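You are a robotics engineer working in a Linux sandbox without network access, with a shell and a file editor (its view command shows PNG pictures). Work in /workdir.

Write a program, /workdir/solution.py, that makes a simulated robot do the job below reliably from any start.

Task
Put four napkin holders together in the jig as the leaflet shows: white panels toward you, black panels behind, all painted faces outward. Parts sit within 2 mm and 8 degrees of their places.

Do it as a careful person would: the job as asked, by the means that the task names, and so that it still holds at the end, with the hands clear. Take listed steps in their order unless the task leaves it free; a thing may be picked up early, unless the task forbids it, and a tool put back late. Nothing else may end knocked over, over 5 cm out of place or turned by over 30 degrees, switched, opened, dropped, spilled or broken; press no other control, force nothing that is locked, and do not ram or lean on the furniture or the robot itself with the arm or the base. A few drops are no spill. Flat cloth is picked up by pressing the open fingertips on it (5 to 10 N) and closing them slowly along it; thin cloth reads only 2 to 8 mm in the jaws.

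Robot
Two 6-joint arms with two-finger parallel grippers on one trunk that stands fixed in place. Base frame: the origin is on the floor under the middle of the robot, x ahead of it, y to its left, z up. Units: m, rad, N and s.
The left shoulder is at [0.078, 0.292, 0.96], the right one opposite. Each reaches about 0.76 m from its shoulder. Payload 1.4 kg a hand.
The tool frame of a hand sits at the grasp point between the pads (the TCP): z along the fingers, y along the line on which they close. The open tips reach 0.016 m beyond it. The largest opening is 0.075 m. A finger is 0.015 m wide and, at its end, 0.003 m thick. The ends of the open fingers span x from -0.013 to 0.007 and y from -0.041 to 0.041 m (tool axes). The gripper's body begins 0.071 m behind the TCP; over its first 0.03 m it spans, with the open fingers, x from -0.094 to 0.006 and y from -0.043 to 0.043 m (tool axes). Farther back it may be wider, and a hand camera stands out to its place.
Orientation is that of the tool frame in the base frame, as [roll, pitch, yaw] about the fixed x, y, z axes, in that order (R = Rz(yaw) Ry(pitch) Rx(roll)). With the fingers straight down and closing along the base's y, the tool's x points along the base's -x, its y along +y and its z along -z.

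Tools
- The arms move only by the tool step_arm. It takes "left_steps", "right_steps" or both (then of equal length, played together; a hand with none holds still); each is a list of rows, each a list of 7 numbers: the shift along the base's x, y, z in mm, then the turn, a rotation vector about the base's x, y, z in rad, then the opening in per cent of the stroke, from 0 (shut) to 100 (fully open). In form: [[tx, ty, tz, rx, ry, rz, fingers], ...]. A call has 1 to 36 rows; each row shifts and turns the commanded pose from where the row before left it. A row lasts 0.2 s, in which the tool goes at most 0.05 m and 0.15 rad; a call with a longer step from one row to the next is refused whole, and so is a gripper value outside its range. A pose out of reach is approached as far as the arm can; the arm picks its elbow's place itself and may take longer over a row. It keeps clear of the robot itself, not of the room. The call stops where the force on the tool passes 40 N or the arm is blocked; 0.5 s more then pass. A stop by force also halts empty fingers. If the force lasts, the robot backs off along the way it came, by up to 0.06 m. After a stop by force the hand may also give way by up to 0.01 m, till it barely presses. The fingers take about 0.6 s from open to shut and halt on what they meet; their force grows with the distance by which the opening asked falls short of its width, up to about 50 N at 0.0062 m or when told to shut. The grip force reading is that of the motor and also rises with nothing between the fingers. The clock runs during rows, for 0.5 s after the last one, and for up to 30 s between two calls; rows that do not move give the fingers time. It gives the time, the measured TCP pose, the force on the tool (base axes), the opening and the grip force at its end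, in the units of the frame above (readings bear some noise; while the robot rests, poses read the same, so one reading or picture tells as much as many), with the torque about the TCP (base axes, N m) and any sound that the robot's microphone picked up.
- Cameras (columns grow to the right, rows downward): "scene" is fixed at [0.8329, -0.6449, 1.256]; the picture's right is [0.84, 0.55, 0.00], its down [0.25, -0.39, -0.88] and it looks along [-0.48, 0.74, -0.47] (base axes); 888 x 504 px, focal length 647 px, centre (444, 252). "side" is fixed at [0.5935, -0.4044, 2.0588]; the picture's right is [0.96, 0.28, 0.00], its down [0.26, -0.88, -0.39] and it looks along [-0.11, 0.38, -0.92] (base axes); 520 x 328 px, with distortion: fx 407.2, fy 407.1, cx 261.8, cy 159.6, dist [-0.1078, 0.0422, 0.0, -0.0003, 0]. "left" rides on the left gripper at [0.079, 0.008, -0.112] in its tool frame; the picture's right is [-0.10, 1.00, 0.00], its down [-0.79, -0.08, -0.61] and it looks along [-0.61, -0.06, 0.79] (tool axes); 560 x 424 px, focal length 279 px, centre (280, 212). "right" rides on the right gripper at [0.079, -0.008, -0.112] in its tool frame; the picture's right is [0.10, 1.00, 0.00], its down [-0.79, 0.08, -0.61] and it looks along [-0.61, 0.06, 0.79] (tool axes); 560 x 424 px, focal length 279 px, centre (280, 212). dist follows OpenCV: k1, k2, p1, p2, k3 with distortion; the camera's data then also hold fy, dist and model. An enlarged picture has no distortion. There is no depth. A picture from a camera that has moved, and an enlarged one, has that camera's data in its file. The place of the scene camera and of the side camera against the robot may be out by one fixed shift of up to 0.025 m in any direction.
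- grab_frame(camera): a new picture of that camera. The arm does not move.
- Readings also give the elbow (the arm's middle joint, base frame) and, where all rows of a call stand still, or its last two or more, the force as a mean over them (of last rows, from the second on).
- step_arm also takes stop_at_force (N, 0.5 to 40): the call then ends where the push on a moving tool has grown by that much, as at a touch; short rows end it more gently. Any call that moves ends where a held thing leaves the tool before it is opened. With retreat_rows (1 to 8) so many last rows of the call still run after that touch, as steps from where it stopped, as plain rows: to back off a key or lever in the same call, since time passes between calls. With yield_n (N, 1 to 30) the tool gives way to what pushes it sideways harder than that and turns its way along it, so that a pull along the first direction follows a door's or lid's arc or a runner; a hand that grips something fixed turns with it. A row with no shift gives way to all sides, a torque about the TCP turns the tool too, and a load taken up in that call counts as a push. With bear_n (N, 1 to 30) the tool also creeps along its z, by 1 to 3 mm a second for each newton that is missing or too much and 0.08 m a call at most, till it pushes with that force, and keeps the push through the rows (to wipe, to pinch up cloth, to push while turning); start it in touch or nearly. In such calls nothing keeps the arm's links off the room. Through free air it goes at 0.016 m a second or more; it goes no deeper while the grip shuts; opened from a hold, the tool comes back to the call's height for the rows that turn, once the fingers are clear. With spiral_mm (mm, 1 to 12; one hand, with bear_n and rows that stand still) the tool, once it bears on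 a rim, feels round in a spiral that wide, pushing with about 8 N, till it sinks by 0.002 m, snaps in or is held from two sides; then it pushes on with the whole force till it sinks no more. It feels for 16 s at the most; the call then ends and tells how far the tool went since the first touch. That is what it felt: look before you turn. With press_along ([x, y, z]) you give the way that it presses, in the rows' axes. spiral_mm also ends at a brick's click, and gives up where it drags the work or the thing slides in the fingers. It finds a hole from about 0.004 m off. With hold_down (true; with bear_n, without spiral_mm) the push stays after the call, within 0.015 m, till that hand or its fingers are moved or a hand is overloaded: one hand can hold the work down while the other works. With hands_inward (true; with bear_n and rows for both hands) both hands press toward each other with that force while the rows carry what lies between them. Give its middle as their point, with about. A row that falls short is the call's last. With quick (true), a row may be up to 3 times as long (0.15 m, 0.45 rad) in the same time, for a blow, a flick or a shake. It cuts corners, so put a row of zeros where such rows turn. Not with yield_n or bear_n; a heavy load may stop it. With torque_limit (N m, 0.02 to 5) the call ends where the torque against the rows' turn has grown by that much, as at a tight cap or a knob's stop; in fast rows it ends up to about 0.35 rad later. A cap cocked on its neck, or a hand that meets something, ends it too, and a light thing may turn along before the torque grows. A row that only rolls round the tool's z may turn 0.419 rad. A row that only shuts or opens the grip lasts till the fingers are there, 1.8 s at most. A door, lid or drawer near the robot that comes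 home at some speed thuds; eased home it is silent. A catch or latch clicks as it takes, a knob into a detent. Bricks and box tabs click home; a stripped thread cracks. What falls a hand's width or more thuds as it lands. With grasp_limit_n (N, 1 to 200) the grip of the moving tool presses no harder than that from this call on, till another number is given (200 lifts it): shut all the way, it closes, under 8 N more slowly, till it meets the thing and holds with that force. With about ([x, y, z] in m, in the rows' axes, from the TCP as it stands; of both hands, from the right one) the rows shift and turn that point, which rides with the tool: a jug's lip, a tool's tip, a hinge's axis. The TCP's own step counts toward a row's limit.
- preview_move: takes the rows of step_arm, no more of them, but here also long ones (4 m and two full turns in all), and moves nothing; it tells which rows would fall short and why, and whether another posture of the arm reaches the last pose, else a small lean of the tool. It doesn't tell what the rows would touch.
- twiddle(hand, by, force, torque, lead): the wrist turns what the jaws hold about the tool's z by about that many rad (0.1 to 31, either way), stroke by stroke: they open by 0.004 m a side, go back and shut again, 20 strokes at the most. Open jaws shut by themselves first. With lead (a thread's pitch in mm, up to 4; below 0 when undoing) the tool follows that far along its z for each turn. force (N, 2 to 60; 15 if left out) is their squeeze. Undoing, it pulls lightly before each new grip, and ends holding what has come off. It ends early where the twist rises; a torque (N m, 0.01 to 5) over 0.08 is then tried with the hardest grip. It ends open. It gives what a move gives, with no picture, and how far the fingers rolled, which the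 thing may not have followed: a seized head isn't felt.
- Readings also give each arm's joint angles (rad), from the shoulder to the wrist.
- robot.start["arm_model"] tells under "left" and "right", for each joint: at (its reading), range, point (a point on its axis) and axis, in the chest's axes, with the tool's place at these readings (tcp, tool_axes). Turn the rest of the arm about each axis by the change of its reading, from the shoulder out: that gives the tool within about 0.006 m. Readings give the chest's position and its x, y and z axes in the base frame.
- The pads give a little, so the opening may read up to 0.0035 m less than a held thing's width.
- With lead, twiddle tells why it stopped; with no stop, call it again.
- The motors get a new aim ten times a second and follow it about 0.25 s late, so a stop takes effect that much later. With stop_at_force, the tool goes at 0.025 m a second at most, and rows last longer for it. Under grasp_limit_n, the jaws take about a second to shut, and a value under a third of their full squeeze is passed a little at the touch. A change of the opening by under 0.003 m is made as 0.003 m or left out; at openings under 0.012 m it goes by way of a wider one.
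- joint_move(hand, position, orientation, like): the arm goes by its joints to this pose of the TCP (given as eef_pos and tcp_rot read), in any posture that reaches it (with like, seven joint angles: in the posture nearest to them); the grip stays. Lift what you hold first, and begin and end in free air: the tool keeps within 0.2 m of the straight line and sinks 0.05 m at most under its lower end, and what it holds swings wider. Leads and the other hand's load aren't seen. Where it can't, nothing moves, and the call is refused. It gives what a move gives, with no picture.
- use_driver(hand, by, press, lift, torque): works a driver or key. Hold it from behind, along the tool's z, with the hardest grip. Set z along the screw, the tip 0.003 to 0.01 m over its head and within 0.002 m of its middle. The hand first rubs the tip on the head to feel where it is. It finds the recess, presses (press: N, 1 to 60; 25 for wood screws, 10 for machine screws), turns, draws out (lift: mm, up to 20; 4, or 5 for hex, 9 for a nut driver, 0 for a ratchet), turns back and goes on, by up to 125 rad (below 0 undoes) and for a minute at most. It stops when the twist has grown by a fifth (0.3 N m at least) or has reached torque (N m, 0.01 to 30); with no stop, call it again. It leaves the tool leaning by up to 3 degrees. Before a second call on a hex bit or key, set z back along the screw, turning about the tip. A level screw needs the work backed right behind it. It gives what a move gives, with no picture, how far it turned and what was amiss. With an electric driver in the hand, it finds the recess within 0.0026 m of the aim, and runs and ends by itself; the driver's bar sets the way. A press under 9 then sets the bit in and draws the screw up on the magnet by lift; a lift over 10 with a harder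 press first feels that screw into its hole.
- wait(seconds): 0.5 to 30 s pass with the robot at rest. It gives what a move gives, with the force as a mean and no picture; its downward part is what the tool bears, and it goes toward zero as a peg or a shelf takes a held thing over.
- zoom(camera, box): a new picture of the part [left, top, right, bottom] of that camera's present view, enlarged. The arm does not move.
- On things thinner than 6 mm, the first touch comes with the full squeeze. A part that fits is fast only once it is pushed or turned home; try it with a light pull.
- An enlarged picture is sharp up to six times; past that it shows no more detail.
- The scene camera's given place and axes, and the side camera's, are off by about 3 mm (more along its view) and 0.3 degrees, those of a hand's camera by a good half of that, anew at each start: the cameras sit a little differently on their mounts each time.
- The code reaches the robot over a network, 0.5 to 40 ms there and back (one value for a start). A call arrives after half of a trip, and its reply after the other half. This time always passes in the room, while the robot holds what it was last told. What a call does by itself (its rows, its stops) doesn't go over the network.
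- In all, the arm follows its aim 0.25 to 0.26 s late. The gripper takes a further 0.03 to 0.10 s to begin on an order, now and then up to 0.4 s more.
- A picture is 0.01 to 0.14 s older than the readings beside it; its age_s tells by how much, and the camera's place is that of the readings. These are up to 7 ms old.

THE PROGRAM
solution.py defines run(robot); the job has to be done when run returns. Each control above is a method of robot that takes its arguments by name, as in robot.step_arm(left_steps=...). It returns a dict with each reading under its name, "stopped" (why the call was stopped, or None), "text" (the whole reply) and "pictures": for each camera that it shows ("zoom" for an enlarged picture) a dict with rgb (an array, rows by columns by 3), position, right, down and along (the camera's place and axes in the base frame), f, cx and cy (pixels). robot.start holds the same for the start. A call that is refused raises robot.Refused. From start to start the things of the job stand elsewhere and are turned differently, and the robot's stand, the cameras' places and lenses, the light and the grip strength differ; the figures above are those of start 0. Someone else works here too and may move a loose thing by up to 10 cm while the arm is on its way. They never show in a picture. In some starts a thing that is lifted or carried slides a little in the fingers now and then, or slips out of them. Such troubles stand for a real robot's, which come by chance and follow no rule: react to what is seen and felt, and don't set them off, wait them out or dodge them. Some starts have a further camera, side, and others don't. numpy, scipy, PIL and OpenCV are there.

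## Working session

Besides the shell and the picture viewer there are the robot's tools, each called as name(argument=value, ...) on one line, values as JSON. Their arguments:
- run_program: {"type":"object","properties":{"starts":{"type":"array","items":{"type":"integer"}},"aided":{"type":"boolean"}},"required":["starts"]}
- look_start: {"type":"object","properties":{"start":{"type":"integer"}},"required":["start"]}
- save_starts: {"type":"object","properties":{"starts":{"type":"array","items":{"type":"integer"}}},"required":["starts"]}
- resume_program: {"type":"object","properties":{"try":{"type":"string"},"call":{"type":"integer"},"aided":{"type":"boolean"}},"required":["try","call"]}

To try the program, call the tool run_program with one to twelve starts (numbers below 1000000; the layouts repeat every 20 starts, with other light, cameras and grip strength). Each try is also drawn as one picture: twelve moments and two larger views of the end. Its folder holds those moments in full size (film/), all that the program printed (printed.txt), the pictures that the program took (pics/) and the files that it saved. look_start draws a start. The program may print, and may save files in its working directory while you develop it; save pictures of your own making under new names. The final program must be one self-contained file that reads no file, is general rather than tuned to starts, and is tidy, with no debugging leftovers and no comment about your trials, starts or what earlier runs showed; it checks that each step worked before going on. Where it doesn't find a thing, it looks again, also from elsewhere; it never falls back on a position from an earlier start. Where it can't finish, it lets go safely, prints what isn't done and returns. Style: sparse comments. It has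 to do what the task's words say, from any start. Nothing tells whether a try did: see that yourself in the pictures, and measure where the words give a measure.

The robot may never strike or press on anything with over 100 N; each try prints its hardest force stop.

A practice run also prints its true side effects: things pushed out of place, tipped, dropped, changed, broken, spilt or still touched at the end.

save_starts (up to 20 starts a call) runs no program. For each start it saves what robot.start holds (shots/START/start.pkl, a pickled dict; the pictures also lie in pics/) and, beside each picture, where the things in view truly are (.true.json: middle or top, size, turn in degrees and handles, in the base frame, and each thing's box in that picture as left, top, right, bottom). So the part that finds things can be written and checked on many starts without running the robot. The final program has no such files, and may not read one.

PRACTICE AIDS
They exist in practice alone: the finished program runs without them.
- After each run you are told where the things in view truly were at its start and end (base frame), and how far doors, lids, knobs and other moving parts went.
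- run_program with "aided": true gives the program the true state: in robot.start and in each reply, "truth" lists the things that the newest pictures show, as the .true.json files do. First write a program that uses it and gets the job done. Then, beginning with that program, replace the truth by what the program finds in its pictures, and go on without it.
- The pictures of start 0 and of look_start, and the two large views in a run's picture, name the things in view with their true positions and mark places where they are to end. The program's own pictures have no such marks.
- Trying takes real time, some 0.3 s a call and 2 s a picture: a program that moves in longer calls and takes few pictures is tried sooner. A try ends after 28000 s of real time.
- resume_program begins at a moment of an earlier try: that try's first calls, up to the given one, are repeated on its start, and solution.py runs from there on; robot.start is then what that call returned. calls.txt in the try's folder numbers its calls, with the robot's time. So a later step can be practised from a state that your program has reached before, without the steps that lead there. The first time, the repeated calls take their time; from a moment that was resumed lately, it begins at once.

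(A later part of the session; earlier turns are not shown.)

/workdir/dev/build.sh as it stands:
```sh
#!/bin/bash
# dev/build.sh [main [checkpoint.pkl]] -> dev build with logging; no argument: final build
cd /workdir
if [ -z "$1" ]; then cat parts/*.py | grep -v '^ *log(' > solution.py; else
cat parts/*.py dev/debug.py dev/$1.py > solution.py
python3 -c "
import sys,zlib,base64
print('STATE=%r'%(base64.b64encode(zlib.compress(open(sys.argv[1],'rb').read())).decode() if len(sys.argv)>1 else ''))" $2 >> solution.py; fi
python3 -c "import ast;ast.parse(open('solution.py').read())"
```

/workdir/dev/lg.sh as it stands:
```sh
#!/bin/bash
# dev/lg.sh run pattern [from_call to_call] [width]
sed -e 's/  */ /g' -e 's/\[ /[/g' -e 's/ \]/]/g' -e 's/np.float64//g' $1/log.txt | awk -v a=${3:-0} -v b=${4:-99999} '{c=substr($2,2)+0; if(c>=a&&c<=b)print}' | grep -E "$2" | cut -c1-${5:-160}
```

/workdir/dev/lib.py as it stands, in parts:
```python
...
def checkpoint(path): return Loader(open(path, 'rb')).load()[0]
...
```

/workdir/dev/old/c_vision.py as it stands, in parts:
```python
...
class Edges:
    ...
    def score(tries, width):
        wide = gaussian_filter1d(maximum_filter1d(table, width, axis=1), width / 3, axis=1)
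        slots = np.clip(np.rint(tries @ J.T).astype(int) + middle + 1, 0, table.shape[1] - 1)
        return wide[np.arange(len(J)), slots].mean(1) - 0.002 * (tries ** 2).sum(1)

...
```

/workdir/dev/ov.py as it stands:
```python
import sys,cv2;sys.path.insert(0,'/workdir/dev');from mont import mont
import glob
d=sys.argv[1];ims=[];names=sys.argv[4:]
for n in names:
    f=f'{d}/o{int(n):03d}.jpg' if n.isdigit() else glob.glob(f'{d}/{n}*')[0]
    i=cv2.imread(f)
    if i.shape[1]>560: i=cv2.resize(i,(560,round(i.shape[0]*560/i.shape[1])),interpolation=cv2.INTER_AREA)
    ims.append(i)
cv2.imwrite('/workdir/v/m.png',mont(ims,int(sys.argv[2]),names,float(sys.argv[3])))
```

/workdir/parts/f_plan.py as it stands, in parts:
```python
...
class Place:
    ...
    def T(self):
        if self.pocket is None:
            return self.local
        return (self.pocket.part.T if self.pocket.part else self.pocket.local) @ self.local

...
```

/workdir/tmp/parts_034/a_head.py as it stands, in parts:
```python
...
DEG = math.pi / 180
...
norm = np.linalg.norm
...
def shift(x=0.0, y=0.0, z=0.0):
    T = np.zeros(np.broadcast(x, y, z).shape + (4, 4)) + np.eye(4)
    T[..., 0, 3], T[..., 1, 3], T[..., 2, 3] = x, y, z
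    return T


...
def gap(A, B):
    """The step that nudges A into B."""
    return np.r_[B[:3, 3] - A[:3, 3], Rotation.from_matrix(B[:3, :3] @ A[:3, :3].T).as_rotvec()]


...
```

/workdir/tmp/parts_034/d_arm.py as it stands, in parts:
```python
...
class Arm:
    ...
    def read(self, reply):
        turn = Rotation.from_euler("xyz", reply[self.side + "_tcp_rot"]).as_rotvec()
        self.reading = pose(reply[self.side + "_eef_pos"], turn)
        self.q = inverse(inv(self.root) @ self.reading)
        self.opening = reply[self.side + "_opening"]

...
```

```bash
cd /workdir; cat dev/t_far.py; for r in 103 104; do k=$(ls runs/034_start$r/k*.pkl | tail -1); echo $k; python3 dev/t_far.py $k 2>&1 | tail -6; done; dev/build.sh main_t
```

```text
exec(open('dev/lib.py').read())
def log(*a): pass
for path in sys.argv[1:]:
    job=checkpoint(path); cell=job.cell; plan=job.plan; print(path,'leaflet',six(cell.leaflet.T),'floor',six(cell.rig.floor()))
    for cam in [((72,114),(-29,29),(-106,-150)),((76,106),(-22,22),(-112,-144))]:
        PALM[2]=hull(cam); PALM_SKIN=np.vstack([skin(s,30*MM) for s in PALM])
        for part in cell.loose('black'):
            if part.T[1,3]<0: continue
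            for arm in cell.arms:
                g=GRIPS['black'][0]; c=plan.picking(arm,part,g); ok=np.isfinite(c)
                q=arm.joints(shift(z=np.array([0,.15,.5,1])*.095)[:,None]@(part.T@g.poses)); reach=leeway(q).min(0)>0
                print(cam[0],round(part.T[1,3]*1e3),arm.side,'reach',reach.sum(),'ok',ok.sum(),[tuple(six(p).round()[[0,2,3,4,5]].astype(int).tolist()) for p in g.poses[ok][:5]])
runs/034_start103/k0505.pkl
(72, 114) 72 left reach 55 ok 0 []
(72, 114) 72 right reach 0 ok 0 []
(76, 106) 24 left reach 57 ok 5 [(-38, 57, 0, 120, 0), (-49, 52, 0, 120, 0), (-49, 58, 0, 120, 0), (-45, 52, 0, 120, 0), (-45, 58, 0, 120, 0)]
(76, 106) 24 right reach 18 ok 0 []
(76, 106) 72 left reach 55 ok 0 []
(76, 106) 72 right reach 0 ok 0 []
runs/034_start104/k0399.pkl
(72, 114) 72 left reach 50 ok 0 []
(72, 114) 72 right reach 0 ok 0 []
(76, 106) 24 left reach 58 ok 5 [(-38, 57, 0, 120, 0), (-49, 52, 0, 120, 0), (-49, 58, 0, 120, 0), (-45, 52, 0, 120, 0), (-45, 58, 0, 120, 0)]
(76, 106) 24 right reach 16 ok 0 []
(76, 106) 72 left reach 50 ok 0 []
(76, 106) 72 right reach 0 ok 0 []
```

```bash
cd /workdir; for r in 103 104; do c=$(dev/lg.sh runs/034_start$r "PICK (left|right) black" | head -1 | awk '{print substr($2,2)}'); k=$(printf "runs/034_start$r/k%04d.pkl" $c); python3 dev/t_far.py $k 2>&1 | grep -v "^(72"; done
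```

```text
runs/034_start103/k0325.pkl leaflet [ -1.32 210.43   1.42   0.17  -0.35  15.7 ] floor [-300.88 -363.67 -738.67    0.03   -0.03   46.72]
(76, 106) 24 left reach 57 ok 5 [(-38, 57, 0, 120, 0), (-49, 52, 0, 120, 0), (-49, 58, 0, 120, 0), (-45, 52, 0, 120, 0), (-45, 58, 0, 120, 0)]
(76, 106) 24 right reach 18 ok 0 []
(76, 106) 72 left reach 55 ok 4 [(-49, 52, 0, 120, 0), (-49, 58, 0, 120, 0), (-45, 52, 0, 120, 0), (-45, 58, 0, 120, 0)]
(76, 106) 72 right reach 0 ok 0 []
runs/034_start104/k0187.pkl leaflet [ 23.14 199.62  -0.07  -0.12   0.08  -9.53] floor [-309.51 -375.7  -738.51    0.     -0.01   45.91]
(76, 106) 24 left reach 58 ok 5 [(-38, 57, 0, 120, 0), (-49, 52, 0, 120, 0), (-49, 58, 0, 120, 0), (-45, 52, 0, 120, 0), (-45, 58, 0, 120, 0)]
(76, 106) 24 right reach 16 ok 0 []
(76, 106) 72 left reach 50 ok 1 [(-49, 52, 0, 120, 0)]
(76, 106) 72 right reach 0 ok 0 []
```

run_program(starts=[120,121,122,123,124,125])

```text
start 120: the program ran to its end; ended at 1205 s after 658 calls; force stops 0; side effects: none; picture: runs/035_start120/film.png
truly, at the start (base frame, m): white panel middle [0.257, 0.229, 0.783], turned -45.0 degrees; white panel middle [0.291, 0.262, 0.783], turned -45.0 degrees; white panel middle [0.324, 0.296, 0.783], turned -45.0 degrees; white panel middle [0.358, 0.33, 0.783], turned -45.0 degrees; white base middle [0.36, 0.429, 0.743], turned 169.0 degrees; white base middle [0.436, 0.22, 0.759], turned -88.0 degrees; black panel middle [0.582, -0.097, 0.783], turned -45.0 degrees; black panel middle [0.616, -0.063, 0.783], turned -45.0 degrees; black panel middle [0.649, -0.029, 0.783], turned -45.0 degrees; black panel middle [0.683, 0.005, 0.783], turned -45.0 degrees; white base middle [0.533, 0.041, 0.759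], turned 179.0 degrees; white base middle [0.547, -0.182, 0.743], turned -30.0 degrees; leaflet middle [0.751, 0.286, 0.873], turned -38.0 degrees
truly, at the end (base frame, m): white panel middle [0.444, 0.18, 0.789], turned -45.0 degrees; white panel middle [0.535, 0.089, 0.789], turned -45.0 degrees; white panel middle [0.378, 0.115, 0.789], turned -45.0 degrees; white panel middle [0.469, 0.025, 0.789], turned -45.0 degrees; white base middle [0.458, 0.194, 0.755], turned 135.0 degrees; white base middle [0.393, 0.129, 0.755], turned -45.0 degrees; black panel middle [0.498, 0.054, 0.789], turned 135.0 degrees; black panel middle [0.407, 0.143, 0.789], turned 135.0 degrees; black panel middle [0.563, 0.118, 0.789], turned 135.0 degrees; black panel middle [0.472, 0.209, 0.789], turned 135.0 degrees; white base middle [0.484, 0.039, 0.755], turned 135.0 degrees; white base middle [0.548, 0.103, 0.755], turned -45.0 degrees
DONE
cpu 92 setbacks: []

start 121: the program ran to its end; ended at 1541 s after 799 calls; force stops 0; side effects: none; picture: runs/035_start121/film.png
truly, at the start (base frame, m): white panel middle [0.393, -0.07, 0.783], turned -90.0 degrees; white panel middle [0.441, -0.07, 0.783], turned -90.0 degrees; white panel middle [0.489, -0.07, 0.783], turned -90.0 degrees; white panel middle [0.537, -0.07, 0.783], turned -90.0 degrees; white base middle [0.411, -0.213, 0.759], turned 137.0 degrees; white base middle [0.588, -0.099, 0.743], turned 98.0 degrees; black panel middle [0.392, -0.53, 0.783], turned -90.0 degrees; black panel middle [0.44, -0.53, 0.783], turned -90.0 degrees; black panel middle [0.488, -0.53, 0.783], turned -90.0 degrees; black panel middle [0.536, -0.53, 0.783], turned -90.0 degrees; white base middle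 [0.311, -0.54, 0.743], turned -110.0 degrees; white base middle [0.512, -0.364, 0.759], turned -156.0 degrees
truly, at the end (base frame, m): white panel middle [0.491, -0.236, 0.789], turned -90.0 degrees; white panel middle [0.49, -0.365, 0.789], turned -90.0 degrees; white panel middle [0.399, -0.236, 0.789], turned -90.0 degrees; white panel middle [0.399, -0.363, 0.789], turned -90.0 degrees; white base middle [0.42, -0.236, 0.755], turned -90.0 degrees; white base middle [0.511, -0.364, 0.755], turned -90.0 degrees; black panel middle [0.439, -0.364, 0.789], turned 90.0 degrees; black panel middle [0.44, -0.236, 0.789], turned 90.0 degrees; black panel middle [0.531, -0.364, 0.789], turned 90.0 degrees; black panel middle [0.532, -0.236, 0.789], turned 90.0 degrees; white base middle [0.511, -0.236, 0.755], turned 90.0 degrees; white base middle [0.419, -0.364, 0.755], turned 90.0 degrees
DONE
cpu 207 setbacks: ['c79 a base part is not to be found', 'c99 a base part is no longer where it was', 'c201 a base part is no longer where it was', 'c215 a base part is no longer where it was']

start 122: the program ran to its end; ended at 1523 s after 819 calls; force stops 0; side effects: none; picture: runs/035_start122/film.png
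truly, at the start (base frame, m): white panel middle [0.257, 0.158, 0.783], turned -45.0 degrees; white panel middle [0.291, 0.192, 0.783], turned -45.0 degrees; white panel middle [0.324, 0.226, 0.783], turned -45.0 degrees; white panel middle [0.358, 0.26, 0.783], turned -45.0 degrees; white base middle [0.437, 0.162, 0.759], turned -116.0 degrees; white base middle [0.354, 0.347, 0.743], turned -23.0 degrees; black panel middle [0.582, -0.168, 0.783], turned -45.0 degrees; black panel middle [0.616, -0.134, 0.783], turned -45.0 degrees; black panel middle [0.65, -0.1, 0.783], turned -45.0 degrees; black panel middle [0.683, -0.066, 0.783], turned -45.0 degrees; white base middle [0.559, -0.26, 0.743], turned -125.0 degrees; white base middle [0.72, -0.305, 0.756], turned -87.0 degrees; leaflet middle [0.688, 0.185, 0.873], turned -52.0 degrees
truly, at the end (base frame, m): white panel middle [0.444, 0.11, 0.789], turned -45.0 degrees; white panel middle [0.535, 0.02, 0.789], turned -45.0 degrees; white panel middle [0.378, 0.045, 0.789], turned -45.0 degrees; white panel middle [0.469, -0.045, 0.789], turned -45.0 degrees; white base middle [0.483, -0.031, 0.755], turned 135.0 degrees; white base middle [0.458, 0.124, 0.755], turned -45.0 degrees; black panel middle [0.407, 0.074, 0.789], turned 135.0 degrees; black panel middle [0.498, -0.016, 0.789], turned 135.0 degrees; black panel middle [0.563, 0.048, 0.789], turned 135.0 degrees; black panel middle [0.473, 0.138, 0.789], turned 135.0 degrees; white base middle [0.392, 0.059, 0.755], turned -45.0 degrees; white base middle [0.549, 0.033, 0.755], turned 135.0 degrees
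DONE
cpu 145 setbacks: ['c44 a base part is no longer where it was', 'c603 the left hand has no view of it']

start 123: the program ran to its end; ended at 1480 s after 779 calls; force stops 0; side effects: none; picture: runs/035_start123/film.png
truly, at the start (base frame, m): white panel middle [0.257, 0.158, 0.783], turned -45.0 degrees; white panel middle [0.291, 0.192, 0.783], turned -45.0 degrees; white panel middle [0.324, 0.226, 0.783], turned -45.0 degrees; white panel middle [0.358, 0.26, 0.783], turned -45.0 degrees; white base middle [0.307, 0.026, 0.753], turned 76.0 degrees; white base middle [0.284, 0.385, 0.751], turned 110.0 degrees; black panel middle [0.582, -0.168, 0.783], turned -45.0 degrees; black panel middle [0.616, -0.134, 0.783], turned -45.0 degrees; black panel middle [0.65, -0.1, 0.783], turned -45.0 degrees; black panel middle [0.683, -0.066, 0.783], turned -45.0 degrees; white base middle [0.472, -0.026, 0.759], turned 69.0 degrees; white base middle [0.495, -0.203, 0.743], turned 119.0 degrees; leaflet middle [0.663, 0.278, 0.873], turned -29.0 degrees
truly, at the end (base frame, m): white panel middle [0.443, 0.111, 0.789], turned -45.0 degrees; white panel middle [0.534, 0.018, 0.789], turned -45.0 degrees; white panel middle [0.378, 0.044, 0.789], turned -45.0 degrees; white panel middle [0.468, -0.047, 0.789], turned -45.0 degrees; white base middle [0.392, 0.058, 0.755], turned 135.0 degrees; white base middle [0.457, 0.125, 0.755], turned -45.0 degrees; black panel middle [0.497, -0.018, 0.789], turned 135.0 degrees; black panel middle [0.407, 0.073, 0.789], turned 135.0 degrees; black panel middle [0.563, 0.047, 0.789], turned 135.0 degrees; black panel middle [0.472, 0.139, 0.789], turned 135.0 degrees; white base middle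 [0.483, -0.032, 0.755], turned -45.0 degrees; white base middle [0.548, 0.033, 0.755], turned 135.0 degrees
DONE
cpu 114 setbacks: []

start 124: the program ran to its end; ended at 1433 s after 825 calls; force stops 0; side effects: none; picture: runs/035_start124/film.png
truly, at the start (base frame, m): white panel middle [0.257, 0.158, 0.783], turned -45.0 degrees; white panel middle [0.291, 0.192, 0.783], turned -45.0 degrees; white panel middle [0.325, 0.226, 0.783], turned -45.0 degrees; white panel middle [0.358, 0.26, 0.783], turned -45.0 degrees; white base middle [0.375, 0.072, 0.759], turned -50.0 degrees; white base middle [0.315, 0.405, 0.743], turned -137.0 degrees; black panel middle [0.582, -0.168, 0.783], turned -45.0 degrees; black panel middle [0.616, -0.134, 0.783], turned -45.0 degrees; black panel middle [0.649, -0.1, 0.783], turned -45.0 degrees; black panel middle [0.683, -0.066, 0.783], turned -45.0 degrees; white base middle [0.505, -0.035, 0.758], turned 169.0 degrees; white base middle [0.549, -0.263, 0.743], turned 103.0 degrees; leaflet middle [0.704, 0.226, 0.873], turned -55.0 degrees
truly, at the end (base frame, m): white panel middle [0.443, 0.109, 0.789], turned -45.0 degrees; white panel middle [0.534, 0.019, 0.789], turned -45.0 degrees; white panel middle [0.38, 0.045, 0.789], turned -45.0 degrees; white panel middle [0.469, -0.047, 0.789], turned -45.0 degrees; white base middle [0.393, 0.059, 0.755], turned -45.0 degrees; white base middle [0.458, 0.123, 0.755], turned 135.0 degrees; black panel middle [0.498, -0.018, 0.789], turned 135.0 degrees; black panel middle [0.408, 0.073, 0.789], turned 135.0 degrees; black panel middle [0.563, 0.047, 0.789], turned 135.0 degrees; black panel middle [0.473, 0.138, 0.789], turned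 135.0 degrees; white base middle [0.483, -0.033, 0.755], turned 135.0 degrees; white base middle [0.548, 0.033, 0.755], turned 135.0 degrees
DONE
cpu 133 setbacks: []

start 125: the program ran to its end; ended at 1617 s after 795 calls; force stops 0; side effects: none; picture: runs/035_start125/film.png
truly, at the start (base frame, m): white panel middle [0.221, 0.193, 0.783], turned -45.0 degrees; white panel middle [0.255, 0.227, 0.783], turned -45.0 degrees; white panel middle [0.289, 0.261, 0.783], turned -45.0 degrees; white panel middle [0.323, 0.295, 0.783], turned -45.0 degrees; white base middle [0.314, 0.396, 0.743], turned 119.0 degrees; white base middle [0.202, 0.379, 0.758], turned -46.0 degrees; black panel middle [0.546, -0.132, 0.783], turned -45.0 degrees; black panel middle [0.58, -0.098, 0.783], turned -45.0 degrees; black panel middle [0.614, -0.064, 0.783], turned -45.0 degrees; black panel middle [0.648, -0.031, 0.783], turned -45.0 degrees; white base middle [0.483, 0.052, 0.759], turned 167.0 degrees; white base middle [0.501, -0.219, 0.743], turned 51.0 degrees; leaflet middle [0.694, 0.184, 0.873], turned -55.0 degrees
truly, at the end (base frame, m): white panel middle [0.408, 0.145, 0.789], turned -45.0 degrees; white panel middle [0.344, 0.08, 0.789], turned -45.0 degrees; white panel middle [0.498, 0.055, 0.789], turned -45.0 degrees; white panel middle [0.433, -0.011, 0.789], turned -45.0 degrees; white base middle [0.422, 0.159, 0.755], turned 135.0 degrees; white base middle [0.513, 0.069, 0.755], turned -45.0 degrees; black panel middle [0.462, 0.017, 0.789], turned 135.0 degrees; black panel middle [0.372, 0.108, 0.789], turned 135.0 degrees; black panel middle [0.527, 0.083, 0.789], turned 135.0 degrees; black panel middle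 [0.437, 0.173, 0.789], turned 135.0 degrees; white base middle [0.357, 0.094, 0.755], turned 135.0 degrees; white base middle [0.448, 0.003, 0.755], turned -45.0 degrees
DONE
cpu 197 setbacks: ['c75 a base part is not to be found']
```

```bash
cd /workdir; ls runs/035_start124 | grep -v "^[ofk][0-9]"; ls runs/035_start124/pics | grep -c true; ls runs/035_start124/film; cat > dev/score.py <<'E'
"""python3 dev/score.py < pasted truth lines"""
import re,sys,numpy as np,math
txt=sys.stdin.read()
def parse(l): return [(k,np.array(eval(p)),float(a)) for k,p,a in re.findall(r'(white panel|black panel|white base) middle (\[[^\]]*\]), turned (-?[\d.]+)',l)]
for blk in txt.strip().split('\n'):
    name,c,rest=blk.split('|'); cx,cy,yaw=eval(c); yaw=math.radians(yaw)
    R=np.array([[math.cos(yaw),math.sin(yaw)],[-math.sin(yaw),math.cos(yaw)]])
    out=[]
    for k,p in zip('wwwwBBbbbbBB',np.array(eval(rest)).reshape(-1,2)):
        u,v=R@(p-[cx,cy]); vs=dict(w=[26,-66],b=[66,-26],B=[46,-46])[k]
        du=u-np.sign(u)*64; dv=min((v-x for x in vs),key=abs); out.append('%s(%.1f,%.1f)'%(k,du,dv))
    print(name,' '.join(out))
E
python3 dev/score.py <<'E'
120|470,116.7,-45|444,180,535,89,378,115,469,25,458,194,393,129,498,54,407,143,563,118,472,209,484,39,548,103
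121|464.5,-300,-90|491,-236,490,-365,399,-236,399,-363,420,-236,511,-364,439,-364,440,-236,531,-364,532,-236,511,-236,419,-364
122|470.1,46,-45|444,110,535,20,378,45,469,-45,483,-31,458,124,407,74,498,-16,563,48,473,138,392,59,549,33
123|470.1,46,-45|443,111,534,18,378,44,468,-47,392,58,457,125,497,-18,407,73,563,47,472,139,483,-32,548,33
124|470.1,46,-45|443,109,534,19,380,45,469,-47,393,59,458,123,498,-18,408,73,563,47,473,138,483,-33,548,33
125|434.6,81.3,-45|408,145,344,80,498,55,433,-11,422,159,513,69,462,17,372,108,527,83,437,173,357,94,448,3
E
for r in 122 124; do dev/lg.sh runs/035_start$r "VERIFY" | tail -8; dev/lg.sh runs/035_start$r " fit base" | awk '{print}' | tail -1 | cut -c1-170; done
```

```text
calls.txt
film
film.png
log.txt
pics
printed.txt
solution.py
0
00_0s.png
01_46s.png
02_119s.png
03_175s.png
04_249s.png
05_345s.png
06_492s.png
07_683s.png
08_942s.png
09_1103s.png
10_1290s.png
11_1433s.png
120 w(0.9,0.4) w(1.5,0.4) w(0.1,-0.3) w(0.1,0.5) B(0.9,0.2) B(0.9,0.3) b(0.1,1.5) b(0.9,0.0) b(0.8,0.7) b(0.1,0.7) B(0.8,1.0) B(0.8,-0.5)
121 w(0.0,0.5) w(1.0,-0.5) w(0.0,0.5) w(-1.0,0.5) B(0.0,1.5) B(0.0,0.5) b(0.0,0.5) b(0.0,1.5) b(0.0,0.5) b(0.0,1.5) B(0.0,0.5) B(0.0,0.5)
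122 w(0.3,0.8) w(0.3,1.5) w(-0.4,0.2) w(-0.4,0.9) B(-0.4,0.7) B(0.3,0.6) b(-0.4,1.2) b(-0.4,1.9) b(0.3,1.1) b(1.0,1.1) B(-0.4,-0.0) B(1.0,0.6)
123 w(-1.1,0.8) w(1.0,-0.6) w(0.3,-0.5) w(0.3,-1.2) B(0.3,-0.7) B(-1.1,0.6) b(0.3,-0.2) b(0.3,0.5) b(1.0,0.4) b(-0.4,1.1) B(0.3,-0.0) B(0.3,-0.1)
124 w(0.3,-0.6) w(0.3,0.1) w(1.0,1.6) w(1.0,-0.5) B(0.3,0.7) B(1.0,-0.1) b(1.0,0.5) b(1.0,1.2) b(1.0,0.4) b(1.0,1.1) B(1.0,-0.7) B(0.3,-0.1)
125 w(0.1,0.2) w(0.9,1.0) w(-0.6,0.2) w(0.1,-0.4) B(0.1,0.0) B(0.1,0.7) b(0.8,-0.1) b(0.9,0.6) b(0.1,0.5) b(0.9,0.5) B(0.1,0.1) B(0.8,0.1)
1513.0 c817 VERIFY white front right True [-0.22 0.25 -0.08 -0.01 0.04 0.03]
1513.0 c817 VERIFY white front left True [0.18 0.2 1.37 0.47 -0.16 0.04]
1513.0 c817 VERIFY black front right True [0.44 0.44 0.19 -1.03 -0.06 0.2]
1513.0 c817 VERIFY black front left True [-0.02 0.32 -0.01 0.15 -0.07 -0.]
1513.0 c817 VERIFY white back right True [0.09 -0.78 0.22 -1.47 -0.04 0.24]
1513.0 c817 VERIFY white back left True [0.38 0.33 0.2 0.11 -0.08 -0.11]
1513.0 c817 VERIFY black back right True [0.24 -0.25 0.32 -0.03 0.13 0.35]
1513.0 c817 VERIFY black back left True [0.27 0.19 0.34 0.04 0.17 0.17]
1471.9 c801 fit base ['l800z', 'r801z'] 0.78 123 moved [0.1 0.01 -0. 0. -0.01 0.21] at [63.4 -45.94 17.46 0.02 -0.04 0.09] o773 o774
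1424.5 c824 VERIFY white front right True [0.05 0.24 0.51 0.76 0. 0.04]
1424.5 c824 VERIFY white front left True [-0.35 0.9 0.1 -1.25 0.06 0.3]
1424.5 c824 VERIFY black front right True [0.3 0.18 0.19 -0.14 0.23 0.18]
1424.5 c824 VERIFY black front left True [0.17 0.6 0.54 0.27 0.27 0.11]
1424.5 c824 VERIFY white back right True [-0.57 -1.31 -0.36 -1.37 0.09 -0.02]
1424.5 c824 VERIFY white back left True [-0.1 -0.2 -0.06 -0.52 -0.01 0.01]
1424.5 c824 VERIFY black back right True [-0.06 -0.54 -0.24 -1.36 0.12 0.22]
1424.5 c824 VERIFY black back left True [0.28 0.38 0.02 -0.85 0.21 0.15]
1382.8 c807 fit base ['l806z', 'r807z'] 0.86 92 moved [-0.06 -0.01 -0. 0. -0.01 -0.12] at [64.61 -46.56 17.48 0.02 -0.02 -0.17] o734 o735
```

```bash
cd /workdir; cat > dev/t_acc.py <<'E'
exec(open('dev/lib.py').read())
D={120:((470,116.7,-45),(444,180,535,89,378,115,469,25,458,194,393,129,498,54,407,143,563,118,472,209,484,39,548,103)),
121:((464.5,-300,-90),(491,-236,490,-365,399,-236,399,-363,420,-236,511,-364,439,-364,440,-236,531,-364,532,-236,511,-236,419,-364)),
122:((470.1,46,-45),(444,110,535,20,378,45,469,-45,483,-31,458,124,407,74,498,-16,563,48,473,138,392,59,549,33)),
123:((470.1,46,-45),(443,111,534,18,378,44,468,-47,392,58,457,125,497,-18,407,73,563,47,472,139,483,-32,548,33)),
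124:((470.1,46,-45),(443,109,534,19,380,45,469,-47,393,59,458,123,498,-18,408,73,563,47,473,138,483,-33,548,33)),
125:((434.6,81.3,-45),(408,145,344,80,498,55,433,-11,422,159,513,69,462,17,372,108,527,83,437,173,357,94,448,3))}
rows=[]
for s,((cx,cy,yaw),pts) in D.items():
    yaw*=DEG; R=np.array([[math.cos(yaw),math.sin(yaw)],[-math.sin(yaw),math.cos(yaw)]]); P=(np.reshape(pts,(-1,2))-[cx,cy])@R.T
    job=checkpoint(sorted(glob.glob(f'runs/035_start{s}/k*.pkl'))[-1])
    for p in job.places:
        nom=(p.pocket.local@p.local if p.pocket else p.local)[:2,3]*1e3; m=(p.part.T@shift(z=.032 if p.pocket else 0))[:2,3]*1e3
        t=P[norm(P-nom,axis=1).argmin()]; rows.append([s,'bwB'.index({'black':'b','white':'w','base':'B'}[p.kind]),*(m-nom),*(t-nom),gap(p.T,p.part.T)[3]/DEG])
r=np.array(rows)
for k in range(3):
    x=r[r[:,1]==k]; print('bwB'[k],'mine mean',x[:,2:4].mean(0),'sd',x[:,2:4].std(0),'true mean',x[:,4:6].mean(0),'sd',x[:,4:6].std(0),'corr',np.corrcoef(x[:,3],x[:,5])[0,1].round(2),'lean',x[:,6].mean().round(2),x[:,6].std().round(2))
print(r[(r[:,1]<2)&((abs(r[:,5])>1.1)|(abs(r[:,3])>1.1))])
E
python3 dev/t_acc.py; for r in 120 121 122 123 124 125; do echo $r $(dev/lg.sh runs/035_start$r " RIGHT" | wc -l); done
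```

```text
b mine mean [0.27 0.06] sd [0.63 0.52] true mean [0.42 0.78] sd [0.5  0.52] corr 0.68 lean -0.3 0.54
w mine mean [0.15 0.07] sd [0.52 0.56] true mean [0.25 0.22] sd [0.64 0.69] corr 0.87 lean -0.22 0.78
B mine mean [ 0.19 -0.18] sd [0.42 0.44] true mean [0.31 0.25] sd [0.52 0.52] corr 0.65 lean 0.02 0.01
[[120.     0.     0.4    0.41   0.13   1.46  -0.2 ]
 [121.     0.    -1.     0.32   0.     1.5   -0.18]
 [121.     0.     0.03   0.2    0.     1.5    0.05]
 [122.     0.     0.22   0.39   1.     1.1   -0.1 ]
 [122.     0.     1.14   0.32   0.28   1.1   -0.41]
 [122.     1.     0.56   0.78   0.28   1.51  -1.27]
 [122.     0.    -0.66  -0.04  -0.42   1.18  -0.17]
 [122.     0.    -0.15   1.26  -0.43   1.89  -1.4 ]
 [123.     0.    -1.02   1.12  -0.42   1.1   -1.63]
 [123.     1.     0.06  -0.7    0.28  -1.25   0.35]
 [124.     0.     0.95  -0.44   1.     1.1    0.56]
 [124.     0.     0.51   0.42   1.     1.18  -0.19]
 [124.     1.     0.2    1.63   1.     1.58  -1.96]]
120 1
121 4
122 1
123 3
124 9
125 4
```

```bash
cd /workdir; dev/lg.sh runs/035_start121 "CHOOSE|PICK|HOLD|INSERT|LAY_DOWN|DRAG|FINAL|SETBACK|STOP|CAND" 0 260 150 | head -70; echo; dev/lg.sh runs/035_start122 "CHOOSE|PICK|SETBACK|DRAG|fit base" 25 60 150 | head -20;  echo; dev/lg.sh runs/035_start125 "CHOOSE|SETBACK|CAND" 0 100 150 | head -20
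```

```text
 93.8 c29 CAND [-251.34 14.71 61.92 46.04 -62.24 -103.25] 0.20 16 -0.5
 161.0 c44 CAND [348.05 19.92 57.37 9.06 -74.72 -11.76] 0.54 37 3.3
 161.0 c44 CAND [284.94 36.86 104.75 26.15 89.75 130.72] 0.16 29 5.4
 221.3 c59 CAND [646.67 -13.32 3.38 -8.9 10.6 -91.43] 0.26 14 -7.7
 221.3 c59 CAND [634.7 -34.2 30.32 -1.04 8.84 84.18] 0.23 16 17.5
 310.2 c79 CAND [111.43 24.91 28.4 -62.87 -88.73 91.11] 0.21 20 -2.6
 310.2 c79 SETBACK a base part is not to be found
 325.0 c84 CAND [234.36 74.93 48.38 -89.85 -11.67 -10.89] 0.43 39 -1.4
 351.3 c89 CAND [-237.07 90.27 58.34 -19.51 -4.26 -174.] 0.43 30 -0.5
 351.3 c89 CAND [-274.88 79.56 102.32 -20.21 -58.71 -108.49] 0.56 31 16.8
 351.3 c89 CAND [-245.34 86.33 70.13 -23.57 -2.31 -172.56] 0.39 28 0.6
 363.6 c92 CHOOSE base [-86.9 -53.68 22.41 2.18 1.26 46.78] [(-179.4), (-179.3), (-59.5), (41.0)] ('right', array([1.81, 0. , 11.91, -0. , -173.5 , -0
 363.6 c92 PICK right base 
 387.1 c99 SETBACK a base part is no longer where it was
 390.1 c101 CHOOSE base [64.3 47.09 21.4 -0. -0.02 114.6] [(-179.3), (-59.4), (40.2), (-179.1)] ('right', array([-9.34, 0. , 12.49, 0. , 160.5 , 0.]),
 390.1 c101 PICK right base 
 405.6 c112 HOLD right [-9.67 0.05 10.78 0.05 160.28 0.03] [0.24 0.23]
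 405.6 c112 INSERT right base
 430.3 c130 FINAL err [0.24 -0.28 0.19 0.21 -0.04 0.02]
 430.3 c130 CHOOSE base [-66.89 25.69 21.07 -2.87 2.43 73.67] [(-59.6), (40.4), (-179.5)] ('right', array([-1.81, 0. , 11.91, 0. , 173.5 , 0.]), array
 430.3 c130 PICK right base 
 446.3 c142 HOLD right [-1.72 0.11 11.1 -0.31 173.03 -0.26] [0.22 0.23 0.2]
 446.3 c142 INSERT right base
 469.8 c158 FINAL err [0.7 0.2 0.37 -0.23 -0.17 0.13]
 469.8 c158 CHOOSE base [240.85 -154.37 5.43 -0.03 -0.01 159.54] [(-59.6), (40.5)] ('right', array([1.81, -0. , 11.91, -179.71, 0. , 10.2]), array([0.
 469.8 c158 PICK right base 
 488.8 c171 HOLD right [1.48 -0.07 11.88 -179.69 0.18 10.11] [0.22 0.23]
 488.8 c171 INSERT right base
 520.6 c193 FINAL err [-0.37 -0.2 0.19 -0.12 0.04 -0.06]
 520.6 c193 CHOOSE base [-200.08 120.82 8.38 -0. 0. 7.84] [(40.8)] None
 520.6 c193 DRAG base
 549.6 c201 SETBACK a base part is no longer where it was
 573.8 c208 CHOOSE base [-200.32 122.48 6.96 -2.82 0.36 7.65] [(40.9)] None
 573.8 c208 DRAG base
 602.0 c215 SETBACK a base part is no longer where it was
 626.1 c221 CHOOSE base [-200.06 122.33 7.19 -2.33 -0.95 7.4] [(40.7)] None
 626.1 c221 DRAG base
 680.0 c240 CHOOSE base [-376.08 136.26 5.57 0. -0.01 17.53] [(-39.1)] ('left', array([-8.6 , 0. , 12.18, 0. , 147.5 , 0.]), array([20.9]))
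 680.0 c240 PICK left base 
 699.9 c257 HOLD left [-7.76 0.02 12.52 0.28 147.47 0.07] [inf]
 699.9 c257 LAY_DOWN left 

 77.8 c25 fit base ['l25'] 0.00 0 moved [0. 0. 0. 0. 0. 0.] at [-105.16 58.17 21.49 0. -0.01 109.14] o038
 77.8 c25 fit base ['l25'] 0.00 0 moved [0. 0. 0. 0. 0. 0.] at [-105.16 58.17 21.49 0. -0.01 109.14] o039
 77.8 c25 fit base ['l25'] 0.00 0 moved [0. 0. 0. 0. 0. 0.] at [424.85 -71.34 18.92 16.32 5.98 137.91] o040
 77.8 c25 fit base ['l25'] 0.00 0 moved [0. 0. 0. 0. 0. 0.] at [424.85 -71.34 18.92 16.32 5.98 137.91] o041
 77.8 c25 fit base ['l25'] 1.00 84 moved [-0.14 -0.47 1.3 -3.06 2.89 2.2] at [-294.43 130.89 6.3 -2.53 3.4 22.19] o042
 77.8 c25 fit base ['l25'] 1.00 84 moved [-0.25 -0.22 0.81 -0.06 -0.61 0.01] at [-294.67 130.67 7.11 -2.7 2.81 22.18] o043
 77.8 c25 fit base ['l25'] 0.98 82 moved [0.21 0.24 -0.01 -0.01 -0. 0.1] at [-294.38 130.52 9.1 -2.71 2.81 22.29] o044
 77.8 c25 fit base ['r21', 'l25'] 0.29 24 moved [-0.66 -1.15 0.78 1.85 -2.01 1.61] at [-476.61 33.83 92.59 34.32 -10.62 10.62] o045 o046
 77.8 c25 fit base ['r21', 'l25'] 0.29 24 moved [-0.02 0.02 0.02 0.16 -0.11 0.03] at [-476.63 33.85 92.61 34.47 -10.73 10.66] o047 o048
 77.8 c25 fit base ['r21', 'l25'] 0.28 25 moved [-0.01 -2.76 0.33 2.62 -1. 1.01] at [-461.24 35.61 106.46 34.12 -12.2 11.05] o049 o050
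 77.8 c25 fit base ['r21', 'l25'] 0.28 25 moved [0.01 0. -0.01 0.02 -0.01 0.01] at [-461.23 35.61 106.45 34.14 -12.21 11.06] o051 o052
 90.3 c27 fit base ['r21', 'l25'] 0.15 11 moved [-1.07 6.13 0.09 8.19 -5.34 -0.43] at [-547.29 30.99 29.95 35.12 -5.61 9.4] o053 o054
 90.3 c27 fit base ['r21', 'l25'] 0.14 10 moved [0.07 0.18 -0.13 0.46 -0.3 -0.04] at [-547.22 31.18 29.82 35.55 -5.95 9.44] o055 o056
 90.3 c27 fit base ['r21', 'l25'] 0.06 5 moved [-0.95 3.28 0.51 -0.55 -0.78 -4.42] at [-556.24 27.26 23.29 -0.44 28.34 -170.53] o057 o058
 90.3 c27 fit base ['r21', 'l25'] 0.06 5 moved [-0.01 0.02 0. 0.01 -0.01 -0.06] at [-556.24 27.28 23.29 -0.41 28.36 -170.59] o059 o060
 90.3 c27 fit base ['r21', 'l25'] 0.15 11 moved [0.18 5.51 -0.87 13.43 -2.13 -2.1] at [-536.18 32.2 39.73 10.71 50.06 -162.32] o061 o062
 90.3 c27 fit base ['r21', 'l25'] 0.16 12 moved [0.32 0.2 -0.44 0.75 -0.73 -0.14] at [-535.86 32.4 39.29 11.89 51. -161.91] o063 o064
 109.2 c31 fit base ['r31'] 0.00 0 moved [0. 0. 0. 0. 0. 0.] at [-105.16 58.17 21.49 0. -0.01 109.14] o066
 109.2 c31 fit base ['r31'] 0.00 0 moved [0. 0. 0. 0. 0. 0.] at [-105.16 58.17 21.49 0. -0.01 109.14] o067
 109.2 c31 fit base ['r31'] 0.00 0 moved [0. 0. 0. 0. 0. 0.] at [424.85 -71.34 18.92 16.32 5.98 137.91] o068

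 76.0 c25 CAND [-462.96 29.45 39.11 34.46 50.58 -139.86] 0.12 9 -3.4
 85.4 c26 CAND [-443.59 18.03 36.19 6.5 77.67 114.16] 0.09 7 -2.5
 85.4 c26 CAND [-439.89 13.29 38.88 39.39 -28.34 104.15] 0.26 20 1.6
 111.0 c32 CAND [215.38 -24.84 58.04 56.89 45.61 83.38] 0.12 14 -1.4
 111.0 c32 CAND [226.73 -133.64 33.68 70.82 -55.08 -72.39] 0.09 10 2.4
 111.0 c32 CAND [224.33 -26.37 42.53 21.66 36.01 98.02] 0.11 11 -1.1
 142.6 c39 CAND [223.77 17.9 68.52 44.68 18.56 91.34] 0.26 25 -1.4
 142.6 c39 CAND [211.75 18.43 74.35 -47.86 -63.3 73.8] 0.17 19 -1.0
 142.6 c39 CAND [222.84 20.16 61.57 46.6 20.33 91.41] 0.22 20 -0.7
 142.6 c39 CAND [211.04 11.2 98.21 55.27 -41.96 -77.17] 0.16 16 -0.2
 142.6 c39 CAND [221.2 22.93 64.17 41.67 -46.59 -78.98] 0.19 12 -1.3
 318.3 c75 SETBACK a base part is not to be found
 363.3 c86 CAND [576.66 -57.46 29.21 -1.33 26.45 -5.67] 0.08 8 1.3
 363.3 c86 CAND [572.4 -68.39 31.62 -0.48 26.64 -3.1] 0.14 17 4.2
 363.3 c86 CAND [573.59 -36.86 30.85 0.64 26.41 2.4] 0.10 10 3.6
 363.3 c86 CAND [578.72 -77.33 28.82 -2.26 26.31 -8.7] 0.07 8 0.5
 363.3 c86 CAND [643.63 -38.93 1.65 -11.03 11.31 -89.01] 0.28 22 -9.7
```

```bash
cd /workdir; dev/lg.sh runs/035_start121 " fit | cam " 194 201 170; dev/lg.sh runs/035_start121 " fit | cam " 93 99 170;  dev/lg.sh runs/035_start122 " fit base| cam |CHOOSE|SETB" 36 44 170 | tail -8
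```

```text
 549.6 c200 cam l200 0.77 119 [1.04 0.57 1.44 0.22 0.31 0.2] o314
 549.6 c201 fit base ['l201z'] 0.00 0 moved [0. 0. 0. 0. 0. 0.] at [-200.08 120.82 8.38 -0. 0. 7.84] o315
 549.6 c201 fit base ['l201z'] 0.00 0 moved [0. 0. 0. 0. 0. 0.] at [-200.08 120.82 8.38 -0. 0. 7.84] o316
 387.1 c98 cam r98 0.84 302 [0.87 1.1 1.3 0.35 -0.24 -0.05] o239
 387.1 c99 fit base ['r99z'] 0.03 8 moved [-0.15 -1.82 -0.7 0.23 -0.49 4.03] at [-87.04 -55.49 21.7 2.16 0.78 50.82] o240
 387.1 c99 fit base ['r99z'] 0.04 10 moved [-13.24 13.2 -4.44 3.43 -1.22 4.09] at [-100.13 -40.48 17.97 4.9 -1.22 50.92] o241
 145.8 c41 cam l41 0.86 283 [-0.69 -0.55 -1.5 0.2 0.04 0.12] o082
 145.8 c42 fit base ['l42z'] 0.99 322 moved [-0.28 0.68 0.82 0.03 0.04 0.03] at [-105.44 58.85 22.31 0.06 -0. 109.17] o083
 145.8 c42 fit base ['l42z'] 0.97 314 moved [0.09 -0.32 0.26 0.14 0.02 0.03] at [-105.49 59.07 21.82 0.12 -0.12 109.2] o084
 147.4 c44 fit base ['l44z'] 0.01 4 moved [1.75 0.59 -0.53 0.02 -0.12 -0.37] at [-103.73 59.66 21.3 0.02 -0.22 108.83] o085
 147.4 c44 fit base ['l44z'] 0.04 6 moved [3.55 -6.98 -9.62 -6.77 0.85 1.02] at [-101.94 52.09 12.2 -3.67 6.93 110.08] o086
 147.4 c44 SETBACK a base part is no longer where it was
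```

```bash
cd /workdir; python3 dev/ov.py runs/035_start121 4 0.7 314 315 239 240; cp v/m.png v/a.png; python3 dev/ov.py runs/035_start122 4 0.7 82 83 85 87; python3 -c "
import cv2,numpy as np
cv2.imwrite('v/m.png',np.vstack([cv2.imread('v/a.png'),cv2.imread('v/m.png')]))"
```

```text
(no output)
```

View /workdir/v/m.png

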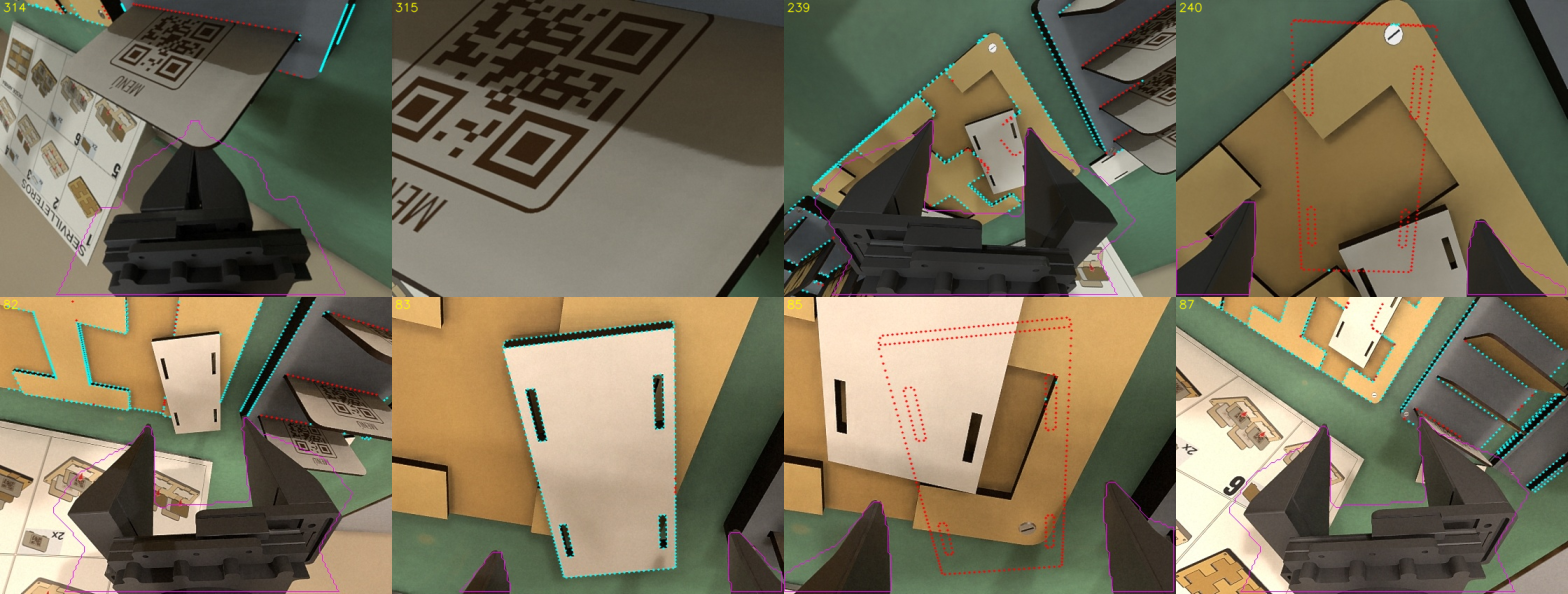

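```bash
cd /workdir; sed -n '/def pics_by_call/,$p' dev/lib.py; dev/lg.sh runs/035_start125 " cam " 10 100 60 | tr '\n' ';' | cut -c1-1800; dev/lg.sh runs/035_start125 "CHOOSE" 0 300 100
```

```text
def pics_by_call(run):
    import re
    names = sorted({n for n in re.findall(r"\b([lrs]\d+z?)\b", open(f'{run}/log.txt').read())}, key=lambda n: int(n.strip('lrsz')))
    fs = [f for f in sorted(glob.glob(f'{run}/pics/*.png'), key=lambda f: int(os.path.basename(f).split('_')[0])) if not os.path.basename(f).startswith('000')]
    assert len(names) == len(fs), (len(names), len(fs))
    return dict(zip(names, fs))
def prepare(cell, start):
    s = Fake(start % 20).start
    for arm in cell.arms: arm.nominal = inv(pose(s[arm.side + '_eef_pos'], Rotation.from_euler('xyz', s[arm.side + '_tcp_rot']).as_rotvec())) @ View(s['pictures'][arm.side]).stated
def replay(cell, arm, path, locate=True):
    v = View(picture(path)); q = inverse(inv(arm.root) @ v.stated @ inv(arm.nominal)); cell.rig.moved(arm, q - arm.q); arm.q = q
    cell.shoot = lambda *a: v; cell.sync()
    return arm.locate() if locate else arm.place_view(v)
def draw(view, targets, scene, spacing=5):
    im = np.clip(view.rgb[..., ::-1], 0, 255).astype(np.uint8).copy(); im = cv2.resize(im, None, fx=3, fy=3, interpolation=cv2.INTER_CUBIC)
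    e = Edges(view, targets, scene, 3, spacing)
    if len(e.points):
        for p, a, b in zip(e.pixels, *e.peaks()):
            cv2.circle(im, tuple(np.rint((p * 3 + 1) * 16).astype(int)), 32, (255, 255, 0) if b > .3 and abs(a) < 1 else (255, 0, 0) if b > .3 else (0, 0, 255), -1, cv2.LINE_AA, 4)
    return im
def crop(im, view, body, size=480):
    c = view.project(carry(body.T, body.corners).mean(0))[0] * 3; x, y = np.clip(c - size / 2, 0, np.array(im.shape[1::-1]) - size).astype(int)
    return im[y:y + size, x:x + size]
def renew(cell):
    for b in cell.parts: b.solids = SHAPES[b.kind]
    cell.station.solids = station_solids(); cell.leaflet.solids = leaflet_solids()
 36.4 c12 cam l12 0.92 311 [-3.9 1.69 3.08 -0.23 -0.94 -1.34; 36.4 c14 cam l14 0.93 316 [-1.62 0.67 -0.87 -0.15 -0.07 0.]; 60.9 c21 cam r21 0.79 195 [2.67 -4.75 0.81 0.35 -0.06 0.16]; 76.0 c25 cam l25 0.74 236 [1.59 -2.03 -0.32 0.12 -1.07 0.45; 100.4 c29 cam r29 0.99 127 [0.99 -2.48 0.87 0.47 -0.01 0.07; 111.0 c32 cam r32 0.95 309 [2.23 -0.82 -1.34 0.22 -0.06 -0.; 142.6 c39 cam l39 1.00 287 [-2.35 4.12 -4.63 -0.04 0.51 -0.; 177.8 c46 cam r46 0.58 50 [1.37 -0.86 -0.83 -0.3 -0.6 -0.07; 220.1 c55 cam l55 0.88 208 [-0.04 -0.45 0.18 -0.25 -0.16 -0; 237.1 c59 cam l59 0.97 358 [-0.33 0.86 -0.42 0.22 0.27 0.22; 261.7 c64 cam r64 0.98 320 [2.23 1.18 -0.19 0.16 -0.38 -0.2; 281.0 c68 cam r68 0.97 198 [-1.5 1.81 1.21 0.22 -0.06 0.44]; 305.1 c73 cam l73 0.73 91 [2.13 -1.01 -1.61 0.06 -0.64 0.16; 337.4 c79 cam l79 1.00 214 [-0.44 0.89 -0.3 0.43 0.19 0.25]; 363.3 c86 cam r86 0.93 42 [-0.78 1.87 0.48 0.27 0.06 0.28] ; 383.2 c90 cam l90 0.97 302 [1.5 -0.25 -1.01 -0.08 -0.45 -0.; 401.2 c94 cam l94 1.00 142 [-0.76 1.49 -0.62 0.05 0.24 0.24;
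 427.6 c101 CHOOSE base [55.19 13.36 21.59 -0.1 0.63 32.42] [(-179.3), (-37.2), (-59.3), (-59.0)] ('
 481.7 c138 CHOOSE base [-308.11 136.9 5.56 -0.01 -0. 163.53] [(-38.1), (-59.5), (-59.2)] ('left', a
 524.9 c168 CHOOSE base [258.83 -165.83 8.4 4.33 2.8 96.01] [(-38.0), (-59.2)] ('right', array([-5.3
 542.4 c174 CHOOSE base [259.38 -166.22 5.64 0.04 -0.01 96.01] [(-38.1), (-59.2)] ('right', array([-
 583.0 c209 CHOOSE base [-374.74 45.74 20.29 -0.01 0.04 178.38] [(-38.1)] ('left', array([-13.19, -2
 629.7 c235 CHOOSE base [-239.54 163.9 9.46 -8.84 4.93 -59.97] [(-38.6)] ('left', array([1.81, -2.49
 633.4 c239 CHOOSE base [-239.78 163.6 5.55 0.04 0.1 -59.89] [(-59.5)] ('left', array([5.34, -0. , 1
 669.9 c267 CHOOSE black [230. 72. 11.5 0. 0. 0.] [(166.2), (71.5), (-7.1), (-103.0)] ('left', array
```

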